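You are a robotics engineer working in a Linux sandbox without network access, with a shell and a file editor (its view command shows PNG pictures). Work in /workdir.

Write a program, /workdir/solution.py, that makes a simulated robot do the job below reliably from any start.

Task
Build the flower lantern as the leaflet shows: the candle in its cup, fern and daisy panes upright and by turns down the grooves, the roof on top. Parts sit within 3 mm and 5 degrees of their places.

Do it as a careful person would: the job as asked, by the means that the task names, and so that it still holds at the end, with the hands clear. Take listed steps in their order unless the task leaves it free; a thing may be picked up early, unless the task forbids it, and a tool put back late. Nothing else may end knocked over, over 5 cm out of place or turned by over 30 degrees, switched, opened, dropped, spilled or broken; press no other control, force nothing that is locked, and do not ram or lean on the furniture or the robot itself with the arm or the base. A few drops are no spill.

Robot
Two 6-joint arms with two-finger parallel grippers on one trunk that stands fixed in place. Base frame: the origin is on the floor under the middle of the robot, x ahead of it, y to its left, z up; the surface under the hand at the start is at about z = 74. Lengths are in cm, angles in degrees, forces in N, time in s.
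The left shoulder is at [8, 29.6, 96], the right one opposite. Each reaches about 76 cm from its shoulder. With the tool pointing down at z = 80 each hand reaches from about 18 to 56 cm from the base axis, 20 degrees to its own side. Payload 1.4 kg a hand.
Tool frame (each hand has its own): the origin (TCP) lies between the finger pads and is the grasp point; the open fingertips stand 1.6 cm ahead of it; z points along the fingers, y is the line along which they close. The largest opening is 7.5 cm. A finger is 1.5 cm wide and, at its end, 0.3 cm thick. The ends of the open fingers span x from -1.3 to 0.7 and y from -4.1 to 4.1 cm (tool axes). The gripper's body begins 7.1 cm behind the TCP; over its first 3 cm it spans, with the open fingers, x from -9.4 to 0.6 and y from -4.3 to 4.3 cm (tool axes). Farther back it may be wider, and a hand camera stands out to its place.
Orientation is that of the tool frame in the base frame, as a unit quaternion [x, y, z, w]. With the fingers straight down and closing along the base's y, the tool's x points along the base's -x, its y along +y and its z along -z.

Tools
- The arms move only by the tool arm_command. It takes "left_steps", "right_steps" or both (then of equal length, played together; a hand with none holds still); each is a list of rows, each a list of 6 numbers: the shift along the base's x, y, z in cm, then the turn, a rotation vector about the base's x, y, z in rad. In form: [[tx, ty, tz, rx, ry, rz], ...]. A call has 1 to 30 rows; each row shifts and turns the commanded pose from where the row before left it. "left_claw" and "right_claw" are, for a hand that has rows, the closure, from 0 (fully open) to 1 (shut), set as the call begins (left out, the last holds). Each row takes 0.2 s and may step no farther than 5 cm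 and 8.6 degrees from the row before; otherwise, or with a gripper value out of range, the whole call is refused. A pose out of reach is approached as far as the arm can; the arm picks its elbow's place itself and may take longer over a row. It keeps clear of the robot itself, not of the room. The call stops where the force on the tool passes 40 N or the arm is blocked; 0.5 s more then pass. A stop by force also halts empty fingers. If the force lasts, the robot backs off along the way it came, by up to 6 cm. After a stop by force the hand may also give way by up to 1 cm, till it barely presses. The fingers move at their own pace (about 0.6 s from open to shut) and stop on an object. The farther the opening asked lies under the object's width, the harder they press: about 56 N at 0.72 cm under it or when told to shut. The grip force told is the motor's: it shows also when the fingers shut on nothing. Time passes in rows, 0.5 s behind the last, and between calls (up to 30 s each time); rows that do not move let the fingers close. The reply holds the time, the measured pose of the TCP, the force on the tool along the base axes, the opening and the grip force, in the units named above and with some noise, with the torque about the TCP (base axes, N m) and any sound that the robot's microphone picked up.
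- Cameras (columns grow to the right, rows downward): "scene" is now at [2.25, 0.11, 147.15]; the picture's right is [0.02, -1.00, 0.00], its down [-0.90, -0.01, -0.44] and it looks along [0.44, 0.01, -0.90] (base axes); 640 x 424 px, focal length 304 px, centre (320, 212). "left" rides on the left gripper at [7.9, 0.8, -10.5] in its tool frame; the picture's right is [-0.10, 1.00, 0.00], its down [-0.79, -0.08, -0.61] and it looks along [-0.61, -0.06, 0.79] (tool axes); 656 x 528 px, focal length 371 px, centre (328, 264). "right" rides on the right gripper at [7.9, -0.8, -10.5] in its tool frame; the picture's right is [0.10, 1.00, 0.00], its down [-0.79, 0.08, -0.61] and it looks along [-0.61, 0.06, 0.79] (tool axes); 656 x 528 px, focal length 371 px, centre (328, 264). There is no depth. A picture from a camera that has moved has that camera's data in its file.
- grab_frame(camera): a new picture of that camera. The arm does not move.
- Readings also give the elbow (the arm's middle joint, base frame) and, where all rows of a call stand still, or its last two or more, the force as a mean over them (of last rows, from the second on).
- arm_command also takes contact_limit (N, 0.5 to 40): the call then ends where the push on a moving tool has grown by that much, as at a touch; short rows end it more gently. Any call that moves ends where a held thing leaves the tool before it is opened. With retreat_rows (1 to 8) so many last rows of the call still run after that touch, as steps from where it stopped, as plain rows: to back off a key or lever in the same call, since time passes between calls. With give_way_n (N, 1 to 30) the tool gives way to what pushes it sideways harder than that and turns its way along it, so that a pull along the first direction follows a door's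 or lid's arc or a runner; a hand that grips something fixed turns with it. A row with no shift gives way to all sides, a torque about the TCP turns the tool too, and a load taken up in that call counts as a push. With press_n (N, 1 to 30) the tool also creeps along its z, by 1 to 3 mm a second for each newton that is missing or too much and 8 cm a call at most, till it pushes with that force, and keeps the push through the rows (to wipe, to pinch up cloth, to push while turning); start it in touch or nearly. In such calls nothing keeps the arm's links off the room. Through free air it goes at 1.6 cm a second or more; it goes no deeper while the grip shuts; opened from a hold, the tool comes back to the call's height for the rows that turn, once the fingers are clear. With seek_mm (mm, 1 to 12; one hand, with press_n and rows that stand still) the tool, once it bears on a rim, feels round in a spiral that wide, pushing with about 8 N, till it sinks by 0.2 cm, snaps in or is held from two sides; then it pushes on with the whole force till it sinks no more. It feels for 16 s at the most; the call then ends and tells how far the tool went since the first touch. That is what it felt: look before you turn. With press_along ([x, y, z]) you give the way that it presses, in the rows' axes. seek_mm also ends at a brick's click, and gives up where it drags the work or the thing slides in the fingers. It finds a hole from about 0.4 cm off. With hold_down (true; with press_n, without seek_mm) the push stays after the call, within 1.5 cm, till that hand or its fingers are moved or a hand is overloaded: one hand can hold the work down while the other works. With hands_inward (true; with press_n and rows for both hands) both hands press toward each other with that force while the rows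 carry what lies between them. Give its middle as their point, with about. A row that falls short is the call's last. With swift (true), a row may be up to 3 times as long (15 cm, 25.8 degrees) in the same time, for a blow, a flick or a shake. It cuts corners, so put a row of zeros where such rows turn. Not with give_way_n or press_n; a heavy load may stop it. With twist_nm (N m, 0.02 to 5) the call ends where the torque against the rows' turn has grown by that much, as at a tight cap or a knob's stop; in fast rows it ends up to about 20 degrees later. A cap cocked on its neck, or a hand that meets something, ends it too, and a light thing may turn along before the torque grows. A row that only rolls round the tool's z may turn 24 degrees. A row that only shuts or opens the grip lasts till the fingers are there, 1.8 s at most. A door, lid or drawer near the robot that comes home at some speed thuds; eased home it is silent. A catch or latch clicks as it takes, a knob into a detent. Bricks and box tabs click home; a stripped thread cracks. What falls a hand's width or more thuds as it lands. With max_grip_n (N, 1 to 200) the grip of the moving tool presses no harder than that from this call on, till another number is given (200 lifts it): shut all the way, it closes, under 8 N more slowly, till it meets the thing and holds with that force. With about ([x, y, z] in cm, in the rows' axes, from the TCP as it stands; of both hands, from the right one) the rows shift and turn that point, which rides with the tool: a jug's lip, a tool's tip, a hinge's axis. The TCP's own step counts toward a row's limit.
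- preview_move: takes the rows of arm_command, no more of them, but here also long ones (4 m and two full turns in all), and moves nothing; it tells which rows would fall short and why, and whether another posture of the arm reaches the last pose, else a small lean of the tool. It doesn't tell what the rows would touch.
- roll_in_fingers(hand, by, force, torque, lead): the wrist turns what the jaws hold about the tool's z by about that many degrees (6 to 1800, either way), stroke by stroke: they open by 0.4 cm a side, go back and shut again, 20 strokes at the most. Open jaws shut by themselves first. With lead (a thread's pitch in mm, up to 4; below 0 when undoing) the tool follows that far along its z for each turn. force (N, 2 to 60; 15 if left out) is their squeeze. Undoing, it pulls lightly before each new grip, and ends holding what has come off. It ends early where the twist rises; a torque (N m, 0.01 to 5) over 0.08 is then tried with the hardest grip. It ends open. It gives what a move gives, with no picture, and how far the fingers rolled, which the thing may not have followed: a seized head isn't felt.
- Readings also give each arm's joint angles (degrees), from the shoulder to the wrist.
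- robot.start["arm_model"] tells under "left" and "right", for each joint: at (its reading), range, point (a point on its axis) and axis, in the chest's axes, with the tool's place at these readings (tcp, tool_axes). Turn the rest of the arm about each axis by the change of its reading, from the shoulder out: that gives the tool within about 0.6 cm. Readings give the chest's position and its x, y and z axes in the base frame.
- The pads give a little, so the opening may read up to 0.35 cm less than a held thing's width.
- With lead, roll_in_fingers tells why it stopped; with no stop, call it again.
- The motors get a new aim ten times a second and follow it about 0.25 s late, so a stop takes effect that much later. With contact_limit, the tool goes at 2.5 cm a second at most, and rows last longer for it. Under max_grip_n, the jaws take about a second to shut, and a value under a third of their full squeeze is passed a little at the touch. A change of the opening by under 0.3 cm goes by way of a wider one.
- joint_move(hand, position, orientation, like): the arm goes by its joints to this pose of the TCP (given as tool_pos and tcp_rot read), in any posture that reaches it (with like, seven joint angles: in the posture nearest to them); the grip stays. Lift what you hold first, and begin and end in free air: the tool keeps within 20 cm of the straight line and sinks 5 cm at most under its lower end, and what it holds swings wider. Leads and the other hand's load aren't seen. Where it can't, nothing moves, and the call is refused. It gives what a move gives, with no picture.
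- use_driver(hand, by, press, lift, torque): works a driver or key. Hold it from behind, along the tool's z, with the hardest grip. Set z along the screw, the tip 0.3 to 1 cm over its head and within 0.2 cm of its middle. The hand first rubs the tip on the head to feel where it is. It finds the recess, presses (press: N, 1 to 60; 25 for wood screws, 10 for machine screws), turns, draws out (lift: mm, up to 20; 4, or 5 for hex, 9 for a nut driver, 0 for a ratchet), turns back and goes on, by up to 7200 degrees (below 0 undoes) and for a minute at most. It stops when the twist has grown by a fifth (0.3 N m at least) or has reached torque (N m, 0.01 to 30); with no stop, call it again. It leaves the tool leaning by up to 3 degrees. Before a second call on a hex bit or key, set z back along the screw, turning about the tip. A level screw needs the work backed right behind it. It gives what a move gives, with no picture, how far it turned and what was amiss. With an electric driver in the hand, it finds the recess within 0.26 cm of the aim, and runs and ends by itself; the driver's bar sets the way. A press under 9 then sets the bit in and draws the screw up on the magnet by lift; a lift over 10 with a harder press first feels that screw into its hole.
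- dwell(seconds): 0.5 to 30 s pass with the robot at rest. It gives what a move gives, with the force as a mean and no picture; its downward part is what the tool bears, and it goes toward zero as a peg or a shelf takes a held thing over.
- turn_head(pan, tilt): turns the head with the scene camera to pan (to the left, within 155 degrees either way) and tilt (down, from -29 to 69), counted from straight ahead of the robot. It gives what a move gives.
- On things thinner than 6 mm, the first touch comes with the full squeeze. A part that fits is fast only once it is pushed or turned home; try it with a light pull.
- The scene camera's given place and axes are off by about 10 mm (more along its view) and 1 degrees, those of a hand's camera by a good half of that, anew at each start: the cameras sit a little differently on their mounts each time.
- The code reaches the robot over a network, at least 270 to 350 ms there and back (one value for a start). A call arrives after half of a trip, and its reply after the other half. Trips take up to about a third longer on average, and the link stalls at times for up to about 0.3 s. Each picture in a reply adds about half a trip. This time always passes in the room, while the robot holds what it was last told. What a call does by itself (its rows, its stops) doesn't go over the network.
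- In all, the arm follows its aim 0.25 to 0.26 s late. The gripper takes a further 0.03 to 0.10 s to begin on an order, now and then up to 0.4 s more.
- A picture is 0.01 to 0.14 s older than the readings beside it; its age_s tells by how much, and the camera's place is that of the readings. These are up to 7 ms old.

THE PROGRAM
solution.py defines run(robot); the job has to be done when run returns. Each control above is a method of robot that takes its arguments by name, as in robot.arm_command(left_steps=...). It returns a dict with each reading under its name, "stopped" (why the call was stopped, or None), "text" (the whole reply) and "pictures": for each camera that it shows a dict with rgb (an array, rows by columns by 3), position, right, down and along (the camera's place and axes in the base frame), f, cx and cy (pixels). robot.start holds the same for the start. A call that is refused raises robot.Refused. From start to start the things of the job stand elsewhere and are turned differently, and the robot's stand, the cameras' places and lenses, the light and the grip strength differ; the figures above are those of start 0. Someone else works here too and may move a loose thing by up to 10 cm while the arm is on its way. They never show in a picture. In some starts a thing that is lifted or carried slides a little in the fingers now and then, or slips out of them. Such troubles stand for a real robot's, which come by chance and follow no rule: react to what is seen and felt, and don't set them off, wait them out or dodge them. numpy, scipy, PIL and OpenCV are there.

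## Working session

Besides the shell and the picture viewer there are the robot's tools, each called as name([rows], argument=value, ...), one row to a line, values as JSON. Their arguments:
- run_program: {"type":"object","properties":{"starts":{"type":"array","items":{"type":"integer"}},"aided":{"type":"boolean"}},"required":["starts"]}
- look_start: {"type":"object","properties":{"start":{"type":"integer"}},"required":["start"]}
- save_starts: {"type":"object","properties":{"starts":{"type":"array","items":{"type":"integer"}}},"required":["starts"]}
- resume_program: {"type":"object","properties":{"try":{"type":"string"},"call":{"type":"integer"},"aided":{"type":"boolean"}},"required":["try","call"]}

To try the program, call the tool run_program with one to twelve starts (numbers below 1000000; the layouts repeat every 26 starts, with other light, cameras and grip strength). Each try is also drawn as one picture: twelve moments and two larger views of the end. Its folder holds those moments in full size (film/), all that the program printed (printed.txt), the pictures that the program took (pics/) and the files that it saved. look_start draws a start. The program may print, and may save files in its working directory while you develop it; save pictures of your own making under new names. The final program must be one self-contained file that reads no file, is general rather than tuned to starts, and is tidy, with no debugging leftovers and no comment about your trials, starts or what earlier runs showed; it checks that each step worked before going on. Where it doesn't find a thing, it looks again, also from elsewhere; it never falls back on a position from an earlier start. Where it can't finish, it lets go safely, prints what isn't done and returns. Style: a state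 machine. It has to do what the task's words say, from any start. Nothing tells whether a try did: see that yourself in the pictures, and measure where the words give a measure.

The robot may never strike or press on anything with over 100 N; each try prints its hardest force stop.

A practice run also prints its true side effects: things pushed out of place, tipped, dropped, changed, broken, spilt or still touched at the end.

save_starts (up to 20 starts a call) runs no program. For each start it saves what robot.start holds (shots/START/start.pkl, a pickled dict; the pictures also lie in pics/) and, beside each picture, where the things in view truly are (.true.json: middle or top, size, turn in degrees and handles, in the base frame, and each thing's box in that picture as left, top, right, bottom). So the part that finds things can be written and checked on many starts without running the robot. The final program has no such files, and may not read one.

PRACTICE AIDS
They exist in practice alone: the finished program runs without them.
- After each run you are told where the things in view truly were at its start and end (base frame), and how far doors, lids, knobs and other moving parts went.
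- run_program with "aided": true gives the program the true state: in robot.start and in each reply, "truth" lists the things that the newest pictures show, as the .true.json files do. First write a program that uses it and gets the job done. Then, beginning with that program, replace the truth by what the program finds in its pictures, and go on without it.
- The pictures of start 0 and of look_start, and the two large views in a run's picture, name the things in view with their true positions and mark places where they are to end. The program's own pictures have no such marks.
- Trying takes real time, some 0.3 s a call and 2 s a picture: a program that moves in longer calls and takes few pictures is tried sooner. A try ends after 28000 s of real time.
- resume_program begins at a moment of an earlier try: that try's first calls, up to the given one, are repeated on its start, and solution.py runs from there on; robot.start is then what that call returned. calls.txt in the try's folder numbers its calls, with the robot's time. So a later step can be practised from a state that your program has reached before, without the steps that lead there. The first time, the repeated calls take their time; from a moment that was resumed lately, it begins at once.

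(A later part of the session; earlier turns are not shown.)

```bash
cd /workdir; ls; ls src dev; wc -l src/*; ls runs | tail -30
```

```text
dev
pics
runs
shots
solution.py
src
start0
dev:
__pycache__
build.py
devlog.py
ed.py
kin.py
kin0.py
lib.py
m1.py
m10.py
m11.py
m12.py
m2.py
m3.py
m4.py
m5.py
m6.py
m7.py
m8.py
m9.py
mk.sh
ovl.py
show.py
t1.py
t2.py
t3.py
t4.py
t4r.py
t5.py
t6.py
t7.py
tl.py
v0.py
xlib.py

src:
p1_geometry.py
p2_shapes.py
p3_vision.py
p4_arm.py
p5_scene.py
p6_plan.py
p7_job.py
  129 src/p1_geometry.py
  232 src/p2_shapes.py
  240 src/p3_vision.py
  220 src/p4_arm.py
  137 src/p5_scene.py
  187 src/p6_plan.py
  302 src/p7_job.py
 1447 total
002_start1
004_start1
005_start1
006_start1
007_start1
007_start2
008_start1
008_start2
008_start3
008_start4
009_start16
009_start3
010_start3
010_start7
011_start0
011_start1
011_start10
011_start11
011_start12
011_start2
011_start4
011_start5
011_start6
011_start7
011_start8
011_start9
012_start1
012_start4
012_start9
```

```bash
cd /workdir; cat src/p1_geometry.py src/p2_shapes.py
```

```text
"""Builds the flower lantern: the candle, three fern panes, three daisy panes, the roof.

The hand cameras find the parts by fitting their shapes to the edges in a picture. Every
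fit also refines the joint offsets of the arm that carries the camera. Lengths are in cm,
angles in degrees; a pose is a 4 x 4 matrix and a twist is [shift, rotation vector in rad].
"""
import itertools
import math
from dataclasses import dataclass, replace
from functools import cache, cached_property

import cv2
import numpy as np
from scipy.spatial.transform import Rotation

cv2.setNumThreads(1)


# ------------------------------------------------------------------------------- poses

def frame(rotation, place):
    pose = np.eye(4)
    pose[:3, :3], pose[:3, 3] = rotation, place
    return pose


def shift(x=0.0, y=0.0, z=0.0):
    pose = np.eye(4)
    pose[:3, 3] = x, y, z
    return pose


def turn(axis, degrees):
    i, j = {"x": (1, 2), "y": (2, 0), "z": (0, 1)}[axis]
    c, s = math.cos(math.radians(degrees)), math.sin(math.radians(degrees))
    pose = np.eye(4)
    pose[i, i], pose[i, j], pose[j, i], pose[j, j] = c, -s, s, c
    return pose


def inverse(pose):
    return frame(pose[:3, :3].T, -pose[:3, :3].T @ pose[:3, 3])


def carry(pose, points):
    return np.asarray(points, float) @ pose[:3, :3].T + pose[:3, 3]


def from_twist(twist):
    return frame(cv2.Rodrigues(np.array(twist[3:], float))[0], twist[:3])


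def to_twist(pose):
    return np.r_[pose[:3, 3], Rotation.from_matrix(pose[:3, :3]).as_rotvec()]


def blend(start, goal, share):
    return start @ from_twist(share * to_twist(inverse(start) @ goal))


def spread(shifts, angles):
    """Covariance of a twist with these standard deviations, in cm and degrees."""
    return np.diag(np.r_[np.ones(3) * shifts, np.radians(np.ones(3) * angles)] ** 2 + 1e-10)


def seen_from(pose, covariance):
    """The covariance of a twist about the frame at this pose, in the frame around it."""
    rotation = pose[:3, :3]
    lever = np.cross(pose[:3, 3], rotation.T).T
    adjoint = np.block([[rotation, lever], [np.zeros((3, 3)), rotation]])
    return adjoint @ covariance @ adjoint.T


def heading_of(vector):
    return math.degrees(math.atan2(vector[1], vector[0]))


def lean_of(pose):
    return math.degrees(math.acos(np.clip(pose[2, 2], -1, 1)))


def wrap(degrees, period=360.0):
    return (degrees + period / 2) % period - period / 2


def tool_at(place, heading, tilt):
    """A tool whose fingers lean by tilt toward the heading, with its camera behind them."""
    return shift(*place) @ turn("z", heading) @ turn("y", 180 - tilt)


# -------------------------------------------------------------------------- kinematics

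SIDE = {"left": 1.0, "right": -1.0}
LOWEST = np.array([-148.0, -88, 29, -88, 2, -118])
HIGHEST = np.array([173.0, 118, 175, 88, 178, 118])
UPPER_ARM, FOREARM = 26.4, math.hypot(24.5, 6.0)
FOREARM_KINK = math.degrees(math.atan2(6.0, 24.5))


def forward(hand, q):
    side = SIDE[hand]
    return (shift(6, 30 * side, 96) @ turn("z", -side * q[0]) @ shift(x=2) @ turn("y", q[1])
            @ shift(z=UPPER_ARM) @ turn("y", q[2] - 90) @ shift(24.5, 0, 6) @ turn("y", q[3] - 90)
            @ shift(z=-7.4) @ turn("x", side * (q[4] - 90)) @ turn("z", side * q[5])
            @ shift(-4.4, 0, -16.62) @ turn("y", 180))


def joints_for(hand, tool):
    """The joint angles for a tool pose; beyond the arm's length the elbow comes out straight."""
    side = SIDE[hand]
    wrist = carry(tool, [-4.4, 0, -16.62]) - [6, 30 * side, 96]
    azimuth = heading_of(wrist)
    x, _, z = (turn("z", -azimuth) @ tool)[:3, :3].T
    pitch, sideways = math.atan2(-z[0], -z[2]), math.asin(np.clip(z[1], -1, 1))
    out = math.hypot(wrist[0], wrist[1]) + 7.4 * math.sin(pitch) - 2
    up = wrist[2] + 7.4 * math.cos(pitch)
    span = math.hypot(out, up)

    def corner(a, b, opposite):
        return math.degrees(math.acos(max(-1, min(1, (a * a + b * b - opposite ** 2) / (2 * a * b)))))

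    shoulder = math.degrees(math.atan2(out, up)) - corner(UPPER_ARM, span, FOREARM)
    elbow = 180 - corner(UPPER_ARM, FOREARM, span) + FOREARM_KINK
    unrolled = np.array([-math.cos(pitch), 0, math.sin(pitch)])
    roll = math.degrees(math.atan2(x @ np.cross(z, unrolled), x @ unrolled))
    return np.array([-side * azimuth, shoulder, elbow, 180 + math.degrees(pitch) - shoulder - elbow,
                     90 + side * math.degrees(sideways), -side * roll])


# ------------------------------------------------------------------------------ shapes

TABLE_HEIGHT = 74.0
PLATE, POST_TOP, POST_CIRCLE, POST_RADIUS = 1.4, 11.3, 6.625, 0.936
PANE_WIDTH, PANE_THICKNESS, PANE_HEIGHT = 5.6, 0.4, 10.0
CANDLE_RADIUS, CANDLE_HEIGHT = 1.9, 4.5
KNOB_RADIUS, ROOF_SEAT = 1.25, 10.8
TABLE, DARK, BROWN, GOLD, PINE, FERN, DAISY, COPPER, WAX, EITHER_PANE = range(10)
UP = np.array([0, 0, 1.0])

# A pane's frame has its origin in the middle of its foot, x along its width and z up.
GROOVES = [turn("z", 60 * k - 60) @ shift(0, POST_CIRCLE * math.sqrt(0.75), PLATE) for k in range(6)]
POCKETS = [shift(x, y, 0.6) for y in (-6.2, 0, 6.2) for x in (-4, 4)]


def ring(corners, radius, z):
    angles = 2 * np.pi * np.arange(corners) / corners
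    return np.c_[radius * np.cos(angles), radius * np.sin(angles), np.full(corners, z)]


def rectangle(low, high, z):
    return np.array([[low[0], low[1], z], [high[0], low[1], z], [high[0], high[1], z], [low[0], high[1], z]])


class Shape:
    """Points on a thing's edges, coloured points on its faces, and the solids that hide them."""

    def __init__(self):
        self.edges = np.zeros((0, 4, 3))      # point, step to the next, the two faces' normals
        self.sharp = np.zeros(0, bool)        # shows also where it is not an outline
        self.patches = np.zeros((0, 2, 3))    # point, normal
        self.colours = np.zeros(0, int)
        self.solids = []                      # convex bodies as planes [normal, -offset]

    def edge(self, a, b, first, second, spacing=0.7, sharp=True):
        a, b = np.array(a, float), np.array(b, float)
        count = max(1, round(np.linalg.norm(b - a) / spacing))
        step = (b - a) / count
        rows = [[a + (k + 0.5) * step, step, first, second] for k in range(count)]
        self.edges = np.concatenate([self.edges, rows])
        self.sharp = np.r_[self.sharp, [sharp] * count]

    def paint(self, points, normal, colour):
        self.patches = np.concatenate([self.patches, [[point, normal] for point in points]])
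        self.colours = np.r_[self.colours, [colour] * len(points)]

    def block(self, low, high, colour=None, spacing=0.7, smooth=False, rims="low high"):
        """A convex body between two level polygons."""
        after = np.roll(low, -1, 0)
        normals = np.cross(after - low, high - low)
        normals /= np.linalg.norm(normals, axis=1)[:, None]
        for i, normal in enumerate(normals):
            j = (i + 1) % len(low)
            self.edge(low[i], high[i], normal, normals[i - 1], spacing, not smooth)
            if "low" in rims:
                self.edge(low[i], low[j], normal, -UP, spacing)
            if "high" in rims:
                self.edge(high[i], high[j], normal, UP, spacing)
            if colour is not None:
                self.paint(self.grid(low[i], low[j], high[i], high[j]), normal, colour)
        walls = np.c_[normals, -(normals * low).sum(1)]
        self.solids.append(np.vstack([walls, [0, 0, 1, -high[0, 2]], [0, 0, -1, low[0, 2]]]))

    @staticmethod
    def grid(a, b, c, d, spacing=2.0):
        across, along = (max(1, round(np.linalg.norm(side) / spacing)) for side in (b - a, c - a))
        return [(a + (b - a) * u) * (1 - v) + (c + (d - c) * u) * v
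                for u in (np.arange(across) + 0.5) / across for v in (np.arange(along) + 0.5) / along]

    def surround(self, radius):
        """Adds the bare table around a thing that stands on it."""
        self.paint(ring(18, radius, 0), UP, TABLE)
        return self

    def add(self, other, pose=np.eye(4), edges=True):
        def placed(rows):
            rows = rows @ pose[:3, :3].T
            rows[:, 0] += pose[:3, 3]
            return rows

        if edges:
            self.edges, self.sharp = np.concatenate([self.edges, placed(other.edges)]), np.r_[self.sharp, other.sharp]
        self.patches = np.concatenate([self.patches, placed(other.patches)])
        self.colours = np.r_[self.colours, other.colours]
        return self.hide_behind(other, pose)

    def hide_behind(self, other, pose):
        back = inverse(pose)
        self.solids += [planes @ back for planes in other.solids]
        return self


@cache
def post_shape():
    post, top = Shape(), ring(12, POST_RADIUS, POST_TOP)
    post.block(ring(12, POST_RADIUS, PLATE), top, BROWN, smooth=True, rims="")
    post.paint([[0.2, 0, POST_TOP]], UP, BROWN)
    for i in (0, 1, 2, 5, 6, 9, 10, 11):
        post.edge(top[i], top[(i + 1) % 12], UP, turn("z", 30 * i + 15)[:3, 0], 0.25)
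    for angle in (120, 240):
        groove = turn("z", angle)
        corners = carry(groove, rectangle([0.398, -0.267], [0.864, 0.267], POST_TOP))
        for i in (0, 2, 3):
            post.edge(corners[i], corners[(i + 1) % 4], UP, UP, 0.25)
        for lip in corners[1:3]:
            post.edge(lip, [*lip[:2], PLATE], groove[:3, 0], groove[:3, 0], 1.0)
    return post


@cache
def base_shape():
    base = Shape()
    base.block(ring(6, 8.3, 0), ring(6, 8.3, PLATE), spacing=0.5)
    base.paint([*ring(6, 1.0, PLATE), *ring(12, 3.6, PLATE), *ring(18, 5.2, PLATE)], UP, DARK)
    base.paint(ring(24, 2.21, 2.2), UP, GOLD)
    for radius in (2.03, 2.39):
        rim = ring(24, radius, 2.2)
        for a, b in zip(rim, np.roll(rim, -1, 0)):
            base.edge(a, b, UP, UP)
    for k in range(6):
        base.add(post_shape(), turn("z", 60 * k) @ shift(x=POST_CIRCLE))
    return base


@cache
def pane_shape(kind=None, slack=0.0):
    """A pane; with slack, the room that it may take up as it leans in its pocket."""
    pane, half = Shape(), np.array([PANE_WIDTH, PANE_THICKNESS]) / 2
    wide = half + [0, slack]
    pane.block(rectangle(-half, half, 0), rectangle(-wide, wide, PANE_HEIGHT), spacing=0.35)
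    if kind is not None:
        for side in (-1, 1):
            y = side * wide[1]
            pane.paint([[x, y, z] for x in (-1.8, 0, 1.8) for z in (2.5, 4.5, 6.5, 8.5)], [0, side, 0], kind)
    return pane


@cache
def held_pane_shape():
    """A pane as its own hand's camera sees it, edge on. The lines across it tell if it has slid."""
    pane, x, y = Shape().add(pane_shape()), PANE_WIDTH / 2, PANE_THICKNESS / 4
    lines = [(-x, 0, [-1, 0, 0]), (-x, PANE_HEIGHT, UP), (0.44 - x, PANE_HEIGHT, UP), (x, PANE_HEIGHT, UP)]
    for along, z, normal in 3 * lines + 2 * lines[::3]:
        pane.edge([along, -y, z], [along, y, z], normal, normal, y)
    return pane


@cache
def rack_shape():
    rack = Shape()

    def box(low, high, bottom, top):
        rack.block(rectangle(low, high, bottom), rectangle(low, high, top), spacing=0.9)

    box([-7.6, -7.4], [7.6, 7.4], 0, 0.55)
    for row in (-6.2, 0, 6.2):
        for near in (row - 1.08, row + 0.3):
            box([-7.6, near], [7.6, near + 0.78], 0.55, 2.38)
            rack.paint([[x, near + 0.4, 2.38] for x in range(-6, 7, 2)], UP, PINE)
        for start, end in ((-7.6, -6.96), (-1.05, 1.05), (6.96, 7.6)):
            box([start, row - 0.3], [end, row + 0.3], 0.55, 2.38)
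    rack.paint([[x, y, 0.55] for x in range(-6, 7, 2) for y in (-4, -2.2, 2.2, 4)], UP, PINE)
    return rack


@cache
def candle_shape():
    candle = Shape()
    candle.block(ring(24, CANDLE_RADIUS, 0.1), ring(24, CANDLE_RADIUS, CANDLE_HEIGHT), WAX, 0.4, smooth=True)
    candle.paint(ring(12, 1.3, CANDLE_HEIGHT), UP, WAX)
    return candle


@cache
def roof_shape():
    roof, eaves = Shape(), ring(6, 8.33, 1.3)
    roof.block(ring(6, 8.33, 0), eaves, spacing=0.5, rims="low")
    roof.block(eaves, ring(6, 2.31, 2.8), COPPER, smooth=True, rims="")
    for k in range(6):
        outward = turn("z", 60 * k + 30)[:3, 0]
        roof.edge(eaves[k], eaves[(k + 1) % 6], outward, 0.28 * outward + 0.96 * UP, 0.5)
    roof.block(ring(24, KNOB_RADIUS, 3.83), ring(24, KNOB_RADIUS, 5.3), GOLD, 0.4, smooth=True)
    roof.paint(ring(8, 0.6, 5.3), UP, GOLD)
    return roof


@cache
def finger_shape(hand, opening):
    """The outlines of both fingers as the hand's camera sees them, in the tool frame."""
    fingers, facing = Shape(), [1, 0, -1]
    for side in (-1, 1):
        root = 2.39 if side == SIDE[hand] else 2.55
        lines = [[(0.6, 0.32, 1.3), (0.587, 0.708, -0.8), 0.2],
                 [(0.582, 0.94, -1.5), (0.561, 2.185, -4.4), 0.2],
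                 [(0.557, root, -5.1), (0.55, root + 0.01, -5.9), 0.12],
                 [(0.603, 0.04, 1.567), (0.603, 0.2, 1.567), 0.05],
                 [(-1.415, -0.015, 0.6), (-4.5, 0.19, -2.8), 0.25]]
        if side != SIDE[hand]:
            lines.append([(0.55, 0.3, -6.046), (0.55, 2.2, -6.046), 0.2])
        for a, b, spacing in lines:
            a, b = ([x, side * (opening / 2 + y), z] for x, y, z in (a, b))
            fingers.edge(a, b, facing, facing, spacing)
    return fingers


def finger_pieces(opening):
    """Corners of convex pieces that together cover the fingers and their rail."""
    sections = [(1.6, -0.8, 0.33), (0.6, -1.45, 0.46), (-1.0, -2.9, 0.76), (-4.8, -6.4, 2.45), (-6.2, -9.4, 2.6)]
    pieces = [[[x, side * (opening / 2 + y), z] for z, back, thick in pair for x in (back, 0.62) for y in (0, thick)]
              for side in (-1, 1) for pair in zip(sections, sections[1:])]
    return pieces + [[[x, y, z] for x in (-4.5, 0.62) for y in (-6.4, 6.4) for z in (-6.0, -10.0)]]


@cache
def hand_points(opening):
    """Points on the outside of the fingers, the gripper's body and the camera."""
    boxes = [((-9.4, 0.6), (-5.0, 5.0), (-12.0, -7.1)), ((6.0, 11.0), (-3.0, 3.0), (-14.0, -9.0))]
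    pieces = finger_pieces(opening)[:-1] + [[[x, y, z] for x in a for y in b for z in c] for a, b, c in boxes]
    points = []
    for corners in np.array(pieces):
        for i, j in ((i, i | bit) for i in range(8) for bit in (1, 2, 4) if not i & bit):
            points += list(np.linspace(corners[i], corners[j], 2 + int(np.linalg.norm(corners[i] - corners[j]) / 0.8)))
    return np.unique(np.round(points, 2), axis=0)


def clearance(points, solids):
    """About how far the points stay off the solids."""
    planes = np.vstack(solids)
    starts = np.cumsum([0] + [len(solid) for solid in solids[:-1]])
    return np.maximum.reduceat(points @ planes[:, :3].T + planes[:, 3], starts, axis=1).min()
```

```bash
cd /workdir; cat src/p3_vision.py
```

```text
# ------------------------------------------------------------------------------ vision

RANDOM = np.random.default_rng(0)

# Ranges of log red/blue, of log green over both, and of log brightness over the table's.
COLOURS = {
    TABLE: [(-0.55, -0.15), (-0.02, 0.08), (-0.9, 0.4)],
    DARK: [(-0.07, 0.13), (-0.03, 0.03), (-1.1, -0.15)],
    BROWN: [(0.15, 0.9), (-0.06, 0.025), (-1.9, -0.35)],
    GOLD: [(0.6, 2.4), (0.13, 0.5), (-1.3, 0.4)],
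    PINE: [(0.3, 0.78), (0.015, 0.11), (-0.6, 0.45)],
    FERN: [(0.05, 0.55), (0.125, 0.45), (-1.7, 0.3)],
    DAISY: [(0.1, 0.75), (-0.45, -0.075), (-1.4, 0.3)],
    COPPER: [(0.25, 0.92), (-0.035, 0.06), (-0.55, 0.3)],
    WAX: [(-0.03, 0.22), (-0.01, 0.06), (-0.35, 0.9)],
}


def hidden(eye, points, solids):
    """Which of the points lie behind one of the solids."""
    if not solids or not len(points):
        return np.zeros(len(points), bool)
    planes = np.vstack(solids)
    starts = np.cumsum([0] + [len(solid) for solid in solids[:-1]])
    rate = (points - eye) @ planes[:, :3].T + 1e-12
    along = -(planes[:, :3] @ eye + planes[:, 3] + 0.04) / rate
    enters = np.maximum.reduceat(np.where(rate < 0, along, 0), starts, axis=1)
    leaves = np.minimum.reduceat(np.where(rate > 0, along, 1), starts, axis=1)
    return (np.maximum(enters, 0) < np.minimum(leaves, 1)).any(1)


def balanced(colours):
    """Weights for coloured points that give a colour with few points a fair say."""
    weights = np.bincount(colours)[colours] ** -0.5
    return weights / weights.sum()


class Fit:
    """A shape's pose in the camera frame, and how well the picture bears it out."""

    def __init__(self, pose, information=np.zeros((6, 6)), support=0.0, count=0, tint=0.0):
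        self.pose, self.information = pose, information
        self.support, self.count, self.tint = support, count, tint


class View:
    """One picture of a hand's camera."""

    def __init__(self, picture, mount):
        self.mount = mount
        self.rgb = np.ascontiguousarray(picture["rgb"], np.uint8)
        self.image = cv2.GaussianBlur(self.rgb.astype(np.float32), (0, 0), 0.6)
        self.focal, self.centre = picture["f"], np.array([picture["cx"], picture["cy"]]) - 0.5
        self.size = np.array(self.rgb.shape[1::-1])
        self.covered = np.zeros(self.rgb.shape[:2], np.uint8)

    def project(self, points):
        return self.focal * points[..., :2] / np.maximum(points[..., 2:], 0.5) + self.centre

    def cover(self, pieces):
        """Marks what these convex pieces of the hand hide."""
        for corners in pieces:
            outline = cv2.convexHull(self.project(carry(inverse(self.mount), corners)).round().astype(np.int32))
            cv2.fillConvexPoly(self.covered, outline, 1)
            cv2.polylines(self.covered, [outline], True, 1, 7)

    def shows(self, points):
        pixels = self.project(points)
        inside = (points[:, 2] > 2) & (pixels > 3).all(1) & (pixels < self.size - 4).all(1)
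        columns, rows = pixels[inside].astype(int).T
        x, y, z = carry(self.mount, points[inside]).T
        before_fingers, between_fingers = x > 0.9, (abs(y) < 0.14) & (abs(z) < 3)
        inside[inside] = before_fingers | between_fingers | (self.covered[rows, columns] == 0)
        return inside

    def visible_edges(self, shape, pose):
        """Edge points in sight, in the shape's frame, and their normals in the picture."""
        eye, (points, steps, first, second) = inverse(pose)[:3, 3], shape.edges.transpose(1, 0, 2)
        a, b = (((eye - points) * normal).sum(1) > 0 for normal in (first, second))
        keep = ((a != b) | (shape.sharp & a & b)) & self.shows(carry(pose, points))
        keep[keep] = ~hidden(eye, points[keep], shape.solids)
        points, steps = points[keep], steps[keep]
        run = self.project(carry(pose, points + steps / 2)) - self.project(carry(pose, points - steps / 2))
        length = np.linalg.norm(run, axis=1)
        keep = length > 0.8
        return points[keep], run[keep][:, ::-1] * [1, -1] / length[keep, None]

    def visible_patches(self, shape, pose, anywhere=False):
        eye, (points, normals) = inverse(pose)[:3, 3], shape.patches.transpose(1, 0, 2)
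        rays = (eye - points) / np.linalg.norm(eye - points, axis=1)[:, None]
        keep = ((rays * normals).sum(1) > 0.15) & (anywhere or self.shows(carry(pose, points)))
        keep[keep] = ~hidden(eye, points[keep], shape.solids)
        return points[keep], shape.colours[keep]

    def nearest_edges(self, pixels, normals, window):
        """How far along each normal the best edge lies, and a weight for it from 0 to 1."""
        reach = math.ceil(2.5 * window) + 1
        steps = np.arange(-reach, reach + 0.1, 0.5)
        profile = 0
        for aside in (-1, 0, 1):
            line = (pixels + aside * normals[:, ::-1] * [1, -1])[:, None] + steps[:, None] * normals[:, None]
            profile += cv2.remap(self.image, line.astype(np.float32), None, cv2.INTER_CUBIC,
                                 borderMode=cv2.BORDER_REPLICATE)
        slope = np.linalg.norm(profile[:, 2:] - profile[:, :-2], axis=2) / 3
        before, here, after = slope[:, :-2], slope[:, 1:-1], slope[:, 2:]
        peak = (here > before) & (here >= after)
        offsets = steps[2:-2] + peak * 0.25 * (before - after) / np.minimum(before - 2 * here + after, -1e-6)
        weights = peak * here ** 2 / (here ** 2 + 100) * np.exp(-0.5 * (offsets / window) ** 2)
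        best = np.arange(len(pixels)), weights.argmax(1)
        return offsets[best], weights[best]

    def sensitivity(self, pose, points, normals):
        """How many pixels each point moves along its normal for a twist of the shape."""
        placed = carry(pose, points)
        slant = (normals * placed[:, :2]).sum(1) / placed[:, 2]
        pull = (np.c_[normals, -slant] * self.focal / placed[:, 2:]) @ pose[:3, :3]
        return np.c_[pull, np.cross(points, pull)]

    def refine(self, shape, prior, covariance, start=None, windows=(3, 3, 2, 2, 1.5, 1, 1, 0.8, 0.8)):
        """Pulls the shape onto the edges near it."""
        pose, belief = prior if start is None else start, np.linalg.inv(covariance)
        for window in windows:
            points, normals = self.visible_edges(shape, pose)
            if len(points) < 8:
                return Fit(prior)
            offsets, weights = self.nearest_edges(self.project(carry(pose, points)), normals, window)
            slopes = self.sensitivity(pose, points, normals)
            weighted = slopes.T * weights / window ** 2
            information = weighted @ slopes
            astray = to_twist(inverse(prior) @ pose)
            pose = pose @ from_twist(np.linalg.solve(information + belief, weighted @ offsets - belief @ astray))
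        return Fit(pose, information, weights.mean(), len(points), self.tint(shape, pose))

    @cached_property
    def edge_distances(self):
        """For eight directions, each pixel's distance from an edge whose normal points that way."""
        dx, dy = (cv2.Sobel(self.image, cv2.CV_32F, *order) for order in ((1, 0), (0, 1)))
        strongest = (dx * dx + dy * dy).argmax(2)[..., None]
        dx, dy = (np.take_along_axis(d, strongest, 2)[..., 0] for d in (dx, dy))
        edges = (cv2.Canny(dx.astype(np.int16), dy.astype(np.int16), 30, 60, L2gradient=True) > 0) & (self.covered == 0)
        angles = np.degrees(np.arctan2(dy, dx))
        return np.array([cv2.distanceTransform(np.uint8(~(edges & (abs(wrap(angles - 22.5 * k, 180)) < 20))),
                                               cv2.DIST_L2, 3) for k in range(8)])

    @cached_property
    def colour_maps(self):
        """For each colour, how well each pixel matches it, from 0 to 1."""
        red, green, blue = np.log(cv2.GaussianBlur(self.image, (0, 0), 1.0) + 12).transpose(2, 0, 1)
        brightness = (red + green + blue) / 3
        table = (blue - red > 0.15) & (blue > 4.2) & (self.covered == 0)
        brightness -= np.median(brightness[table]) if table.sum() > 2000 else 5.1
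        traits = [(red - blue, 0.05), (green - (red + blue) / 2, 0.015), (brightness, 0.12)]
        maps = [np.exp(-0.5 * sum(((trait - trait.clip(*limits)) / softness) ** 2
                                  for (trait, softness), limits in zip(traits, ranges)).clip(0, 30))
                for ranges in COLOURS.values()]
        maps = np.array(maps + [np.maximum(maps[FERN], maps[DAISY])])
        maps[:, self.covered > 0] = 0.3
        return maps

    def tint(self, shape, pose):
        """How well the picture's colours bear out the shape's; 0 where none of it is in sight."""
        patches, colours = self.visible_patches(shape, pose)
        if not (colours != TABLE).any():
            return 0.0
        values = self.look_up(self.colour_maps, colours, pose, np.zeros((1, 6)), patches, 0)
        return float(values[0] @ balanced(colours))

    def colours_at(self, points):
        """How well each colour matches at these points of the camera frame, a row for each colour."""
        columns, rows = self.project(points).round().astype(int).T
        return self.colour_maps[:, rows, columns]

    def look_up(self, maps, layers, pose, twists, points, outside):
        """Values of the maps under the points, a row for each twist of the pose."""
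        rotations = Rotation.from_rotvec(twists[:, 3:]).as_matrix().transpose(0, 2, 1)
        pixels = self.project(carry(pose, points @ rotations + twists[:, None, :3])) + 0.5
        inside = np.clip(pixels, 0, self.size - 1).astype(int)
        values = maps[layers, inside[..., 1], inside[..., 0]]
        return np.where((abs(pixels - inside) < 2).all(2), values, outside)

    def align(self, shape, prior, covariance, rounds=14, tries=160):
        """A random search for the pose, for when the prior is too vague to refine."""
        root, belief = np.linalg.cholesky(covariance), np.linalg.inv(covariance)
        mean, scatter = np.zeros(6), root
        for _ in range(rounds):
            pose = prior @ from_twist(mean)
            points, normals = self.visible_edges(shape, pose)
            if len(points) < 8:
                break
            chosen = RANDOM.permutation(len(points))[:160]
            points, normals = points[chosen], normals[chosen]
            blur = np.median(np.linalg.norm(self.sensitivity(pose, points, normals) @ scatter, axis=1))
            twists = mean + RANDOM.standard_normal((tries, 6)) @ scatter.T
            layers = np.round(np.arctan2(normals[:, 1], normals[:, 0]) * 8 / np.pi).astype(int) % 8
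            distances = self.look_up(self.edge_distances, layers, prior, twists, points, 99)
            scores = (1 / (1 + (distances / max(1.2, 0.3 * blur)) ** 2)).mean(1)
            patches, colours = self.visible_patches(shape, pose)
            if len(patches):
                scores += self.look_up(self.colour_maps, colours, prior, twists, patches, 0.3) @ balanced(colours)
            scores -= 0.004 * (twists @ belief * twists).sum(1)
            best = twists[np.argsort(-scores)[:tries // 8]]
            moved = best - mean
            mean = best.mean(0)
            scatter = np.linalg.cholesky(0.75 * moved.T @ moved / len(best) + 0.25 * scatter @ scatter.T)
        return prior @ from_twist(mean)

    def locate(self, shape, prior, covariance, tries=2):
        """The best fit near the prior."""
        points, normals = self.visible_edges(shape, prior)
        fits = [self.refine(shape, prior, covariance)]
        if len(points):
            blur = np.linalg.norm(self.sensitivity(prior, points, normals) @ np.linalg.cholesky(covariance), axis=1)
            for attempt in range(tries):
                if fits[-1].support < 0.78 or (attempt == 0 and np.median(blur) > 6):
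                    fits.append(self.refine(shape, prior, covariance, self.align(shape, prior, covariance)))
        return max(fits, key=lambda fit: fit.support + 0.5 * fit.tint)

    def candidates(self, shape, table, yaws, count):
        """Places on the table, as (x, y, yaw), where the colours best fit the shape."""
        nudges = np.array([[x, y, 0] for x in np.arange(-4.5, 4.6, 1.5) for y in np.arange(-4.5, 4.6, 1.5)])
        found = []
        for x in np.arange(16, 72, 10.5):
            for y in np.arange(-52.5, 53, 10.5):
                middle = carry(table, [x, y, 3])
                if middle[2] < 5 or (abs(self.project(middle) - self.centre) > self.centre + 70).any():
                    continue
                for yaw in yaws:
                    pose = table @ shift(x, y) @ turn("z", yaw)
                    patches, colours = self.visible_patches(shape, pose, anywhere=True)
                    twists = np.c_[carry(turn("z", -yaw), nudges), 0 * nudges]
                    scores = self.look_up(self.colour_maps, colours, pose, twists, patches, 0.25) @ balanced(colours)
                    found.append((scores.max(), *(nudges[scores.argmax(), :2] + [x, y]), yaw))
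        best = []
        for _, x, y, yaw in sorted(found, reverse=True):
            if len(best) < count and all(math.hypot(x - a, y - b) > 4 or abs(wrap(yaw - c, 12 * len(yaws))) > 15
                                         for a, b, c in best):
                best.append((x, y, yaw))
        return best
```

```bash
cd /workdir; cat src/p4_arm.py
```

```text
# ------------------------------------------------------------ what is known of the scene

class Belief:
    """A Kalman filter over each arm's six joint offsets and its shift, and the things' x, y and yaw."""

    PARTS = {"left": range(0, 9), "right": range(9, 18),
             "base": range(18, 21), "rack": range(21, 24), "candle": range(24, 27), "roof": range(27, 30)}

    def __init__(self):
        self.mean = np.zeros(30)
        self.covariance = np.diag(np.r_[[1.0, 1.0, 1.0, 3, 3, 4, 0.7, 0.5, 0.6] * 2, [1.0] * 12] ** 2)
        self.known = set()

    def tool(self, hand, joints):
        errors = self.mean[self.PARTS[hand]]
        return shift(*errors[6:]) @ forward(hand, joints + errors[:6])

    def joints(self, hand, tool):
        errors = self.mean[self.PARTS[hand]]
        return joints_for(hand, shift(*-errors[6:]) @ tool) - errors[:6]

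    def camera(self, view):
        return self.tool(view.hand, view.joints) @ view.mount

    def place(self, name):
        x, y, yaw = self.mean[self.PARTS[name]]
        return shift(x, y, TABLE_HEIGHT) @ turn("z", yaw)

    def put(self, name, pose, within=5.0, degrees=20.0):
        part = self.PARTS[name]
        self.mean[part] = *pose[:2, 3], heading_of(pose[:3, 0])
        self.covariance[part, :] = self.covariance[:, part] = 0
        self.loosen(name, within, degrees)
        self.known.add(name)

    def loosen(self, name, within, degrees):
        part = self.PARTS[name]
        self.covariance[part, part] += np.array([within, within, degrees * (name != "candle")]) ** 2

    def expect(self, view, name):
        """A thing's pose in the camera frame, its slopes over the state, and its covariance."""
        pose = inverse(self.camera(view)) @ self.place(name)
        slopes = np.zeros((6, len(self.mean)))
        for i in (*self.PARTS[view.hand], *self.PARTS[name]):
            self.mean[i] += 1e-3
            slopes[:, i] = to_twist(inverse(pose) @ inverse(self.camera(view)) @ self.place(name)) / 1e-3
            self.mean[i] -= 1e-3
        play = seen_from(inverse(view.mount @ pose), spread(0.12, 0.3))
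        return pose, slopes, slopes @ self.covariance @ slopes.T + play

    def learn(self, view, name, fit):
        before = self.mean.copy()
        for _ in range(3):
            pose, slopes, covariance = self.expect(view, name)
            gain = self.covariance @ slopes.T @ np.linalg.inv(covariance)
            self.mean = before + gain @ (to_twist(inverse(pose) @ fit.pose) + slopes @ (self.mean - before))
        left_over = np.linalg.inv(np.linalg.inv(covariance) + fit.information)
        self.covariance -= gain @ (covariance - left_over) @ gain.T
        part = self.PARTS[view.hand][:6]
        self.covariance[part, part] += 0.05 ** 2


# -------------------------------------------------------------------------------- arms

class Arm:
    """One arm, moved by true tool poses: it allows for joint offsets and for friction."""

    FRICTION = np.array([0.25, 0.6, 0.4, 0.35, 0.35, 0.25])     # degrees that a joint trails by

    def __init__(self, robot, hand, belief):
        self.robot, self.hand, self.belief = robot, hand, belief
        self.read(robot.start)
        self.aim = self.joints.copy()       # the joint angles last commanded
        self.sag = np.zeros(6)              # how far the joints rest short of them, friction apart
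        self.drag = np.zeros(6)             # -1 to 1: the way each joint last moved
        self.stated_mount = inverse(self.reading) @ self.stated_pose(robot.start["pictures"][hand])
        self.mount = self.stated_mount
        self.load = None                    # what it holds: a shape and its pose in the tool frame
        self.gripped = None                 # that pose as the fingers shut

    @staticmethod
    def stated_pose(picture):
        axes = np.array([picture["right"], picture["down"], picture["along"]], float).T
        return frame(Rotation.from_matrix(axes).as_matrix(), picture["position"])

    def read(self, reply):
        hand = self.hand
        self.reading = frame(Rotation.from_quat(reply[f"{hand}_tcp_rot"]).as_matrix(), reply[f"{hand}_tool_pos"])
        self.joints = joints_for(hand, self.reading)
        self.opening = reply[f"{hand}_grip_width"]
        self.force = np.array(reply[f"{hand}_contact_force"])

    @property
    def tool(self):
        return self.belief.tool(self.hand, self.joints)

    def joints_at(self, tool):
        return self.belief.joints(self.hand, tool)

    def margin(self, tool):
        """How many degrees the nearest joint limit is away at this pose; a stretched elbow's count less."""
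        joints = self.joints_at(tool)
        return min(((joints - LOWEST) * [1, 1, 0.6, 1, 1, 1]).min(), (HIGHEST - joints).min())

    def eased(self, tool):
        """The pose, leant outward as far as the wrist's limit calls for."""
        for _ in range(6):
            joints = self.joints_at(tool)
            excess = joints[3] - (HIGHEST[3] - 1.5)
            if excess < 0.05:
                break
            outward = turn("z", -SIDE[self.hand] * joints[0])
            lean = outward @ turn("y", -0.7 * excess) @ inverse(outward)
            tool = frame(lean[:3, :3] @ tool[:3, :3], tool[:3, 3])
        return tool

    def command(self, rows, **options):
        reply = self.robot.arm_command(**{f"{self.hand}_steps": rows}, **options)
        self.read(reply)
        return reply["stopped"]

    def follow(self, path, touching=False, **options):
        """Takes a row for each pose of the path. Tells whether it ran without a stop."""
        rows, last, aimed = [], self.joints, forward(self.hand, self.aim)
        for tool in path:
            joints = np.clip(self.joints_at(tool), LOWEST + 0.5, HIGHEST - 0.5)
            self.drag = np.clip(self.drag + (joints - last) / 0.1, -1, 1)
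            self.aim, last = joints + self.sag + self.FRICTION * self.drag, joints
            pose = forward(self.hand, self.aim)
            row = np.r_[pose[:3, 3] - aimed[:3, 3], to_twist(pose @ inverse(aimed))[3:]]
            parts = max(1, math.ceil(np.linalg.norm(row[:3]) / 4.8), math.ceil(np.linalg.norm(row[3:]) / 0.145))
            rows += [(row / parts).tolist()] * parts
            aimed = pose
        started = self.joints
        for first in range(0, len(rows), 30):
            if self.command(rows[first:first + 30], **options):
                self.aim, self.drag = self.joints + self.sag, np.zeros(6)
                return False
        if not touching:
            trust = np.clip(0.4 + np.abs(self.joints - started).max() / 10, 0, 1)
            self.sag += trust * (self.aim - self.FRICTION * self.drag - self.joints - self.sag)
        return True

    def way_to(self, start, goal, step, rows=1):
        """Poses along the straight line, turning the way round that the wrist allows."""
        change = self.joints_at(goal) - self.joints_at(start)
        swing = SIDE[self.hand] * (change[5] - change[0])
        swing += wrap(heading_of(goal[:3, 1]) - heading_of(start[:3, 1]) - swing)
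        rest = to_twist(inverse(start) @ turn("z", -swing) @ goal)[3:]
        run = goal[:3, 3] - start[:3, 3]
        angle = abs(swing) + math.degrees(np.linalg.norm(rest))
        count = max(rows, math.ceil(np.linalg.norm(run) / step), math.ceil(angle / (2.5 * step)))
        return [self.eased(frame((turn("z", s * swing) @ start @ from_twist(np.r_[0, 0, 0, s * rest]))[:3, :3],
                                 start[:3, 3] + s * run)) for s in np.arange(1, count + 1) / count]

    def move(self, goal, step=1.5, rows=2, **options):
        return self.follow(self.way_to(self.tool, goal, step, rows), **options)

    def travel(self, goal, height):
        """Goes up to the height, across, and down to the goal."""
        stops = [self.tool]
        for pose in (self.tool, goal):
            if pose[2, 3] < height - 0.3:
                stops.append(shift(z=height - pose[2, 3]) @ pose)
        stops.append(goal)
        return self.follow([pose for a, b in zip(stops, stops[1:]) for pose in self.way_to(a, b, 2.6)])

    def open_to(self, width, **options):
        claw = float(np.clip(1 - width / 7.5, 0, 1))
        self.command([[0.0] * 6] * 3, **{f"{self.hand}_claw": claw}, **options)

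    def look(self, picture=None):
        picture = picture or self.robot.grab_frame(camera=self.hand)["pictures"][self.hand]
        view = View(picture, self.mount)
        view.hand, view.load = self.hand, self.load
        view.joints = joints_for(self.hand, self.stated_pose(picture) @ inverse(self.stated_mount))
        view.cover(finger_pieces(self.opening))
        return view

    def take(self, shape, held):
        """Notes what the fingers have shut on, and measures how it sits in them."""
        covariance = seen_from(shift(*inverse(held)[:3, 3]), spread([0.15, 0.05, 0.08], [0.4, 0.3, 0.4]))
        view, prior = self.look(), inverse(self.mount) @ held
        fit = max((view.refine(shape, prior, covariance, prior @ shift(x=x)) for x in (0, -0.2, 0.2)),
                  key=lambda fit: fit.support)
        self.gripped = self.mount @ fit.pose if fit.support > 0.5 else held
        self.load = shape, self.gripped

    def check_load(self, view, others):
        """Measures how the load sits now: it may have slid down and swung about the pads."""
        shape, held = self.load
        seen = Shape().add(shape).hide_behind(others, inverse(self.tool @ held))
        prior, pads = inverse(self.mount) @ self.gripped, shift(*inverse(self.gripped)[:3, 3])
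        covariance = seen_from(pads, spread([0.12, 0.06, 0.4], [0.5, 2.5, 0.4]))

        def fit_from(drop, swing):
            start = inverse(self.mount) @ held @ pads @ shift(z=-drop) @ turn("y", swing) @ inverse(pads)
            return view.refine(seen, prior, covariance, start)

        def score(fit):
            slide = to_twist(inverse(held @ pads) @ self.mount @ fit.pose @ pads)
            return fit.support - 0.015 * np.linalg.norm(slide / [0.15, 0.1, 0.4, 0.02, 0.03, 0.02])

        fit = max(itertools.starmap(fit_from, itertools.product((0, 0.3, 0.6, 0.9, 1.2), (0, -2.5, 2.5, -5, 5))), key=score)
        if fit.support > 0.55:
            self.load = shape, self.mount @ fit.pose
        return fit.support > 0.55

    def calibrate(self, picture=None):
        """Finds where the camera really sits on the hand, from the outlines of the fingers."""
        view = View(picture or self.robot.grab_frame(camera=self.hand)["pictures"][self.hand], self.mount)
        fingers, prior = finger_shape(self.hand, round(self.opening, 2)), inverse(self.stated_mount)
        covariance = seen_from(self.stated_mount, spread([0.4, 0.4, 0.9], 0.4))
        fit = max((view.refine(fingers, prior, covariance, view.align(fingers, prior, covariance))
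                   for _ in range(4)), key=lambda fit: fit.support)
        if fit.support > 0.65:
            self.mount = inverse(fit.pose)
        return fit.support > 0.65
```

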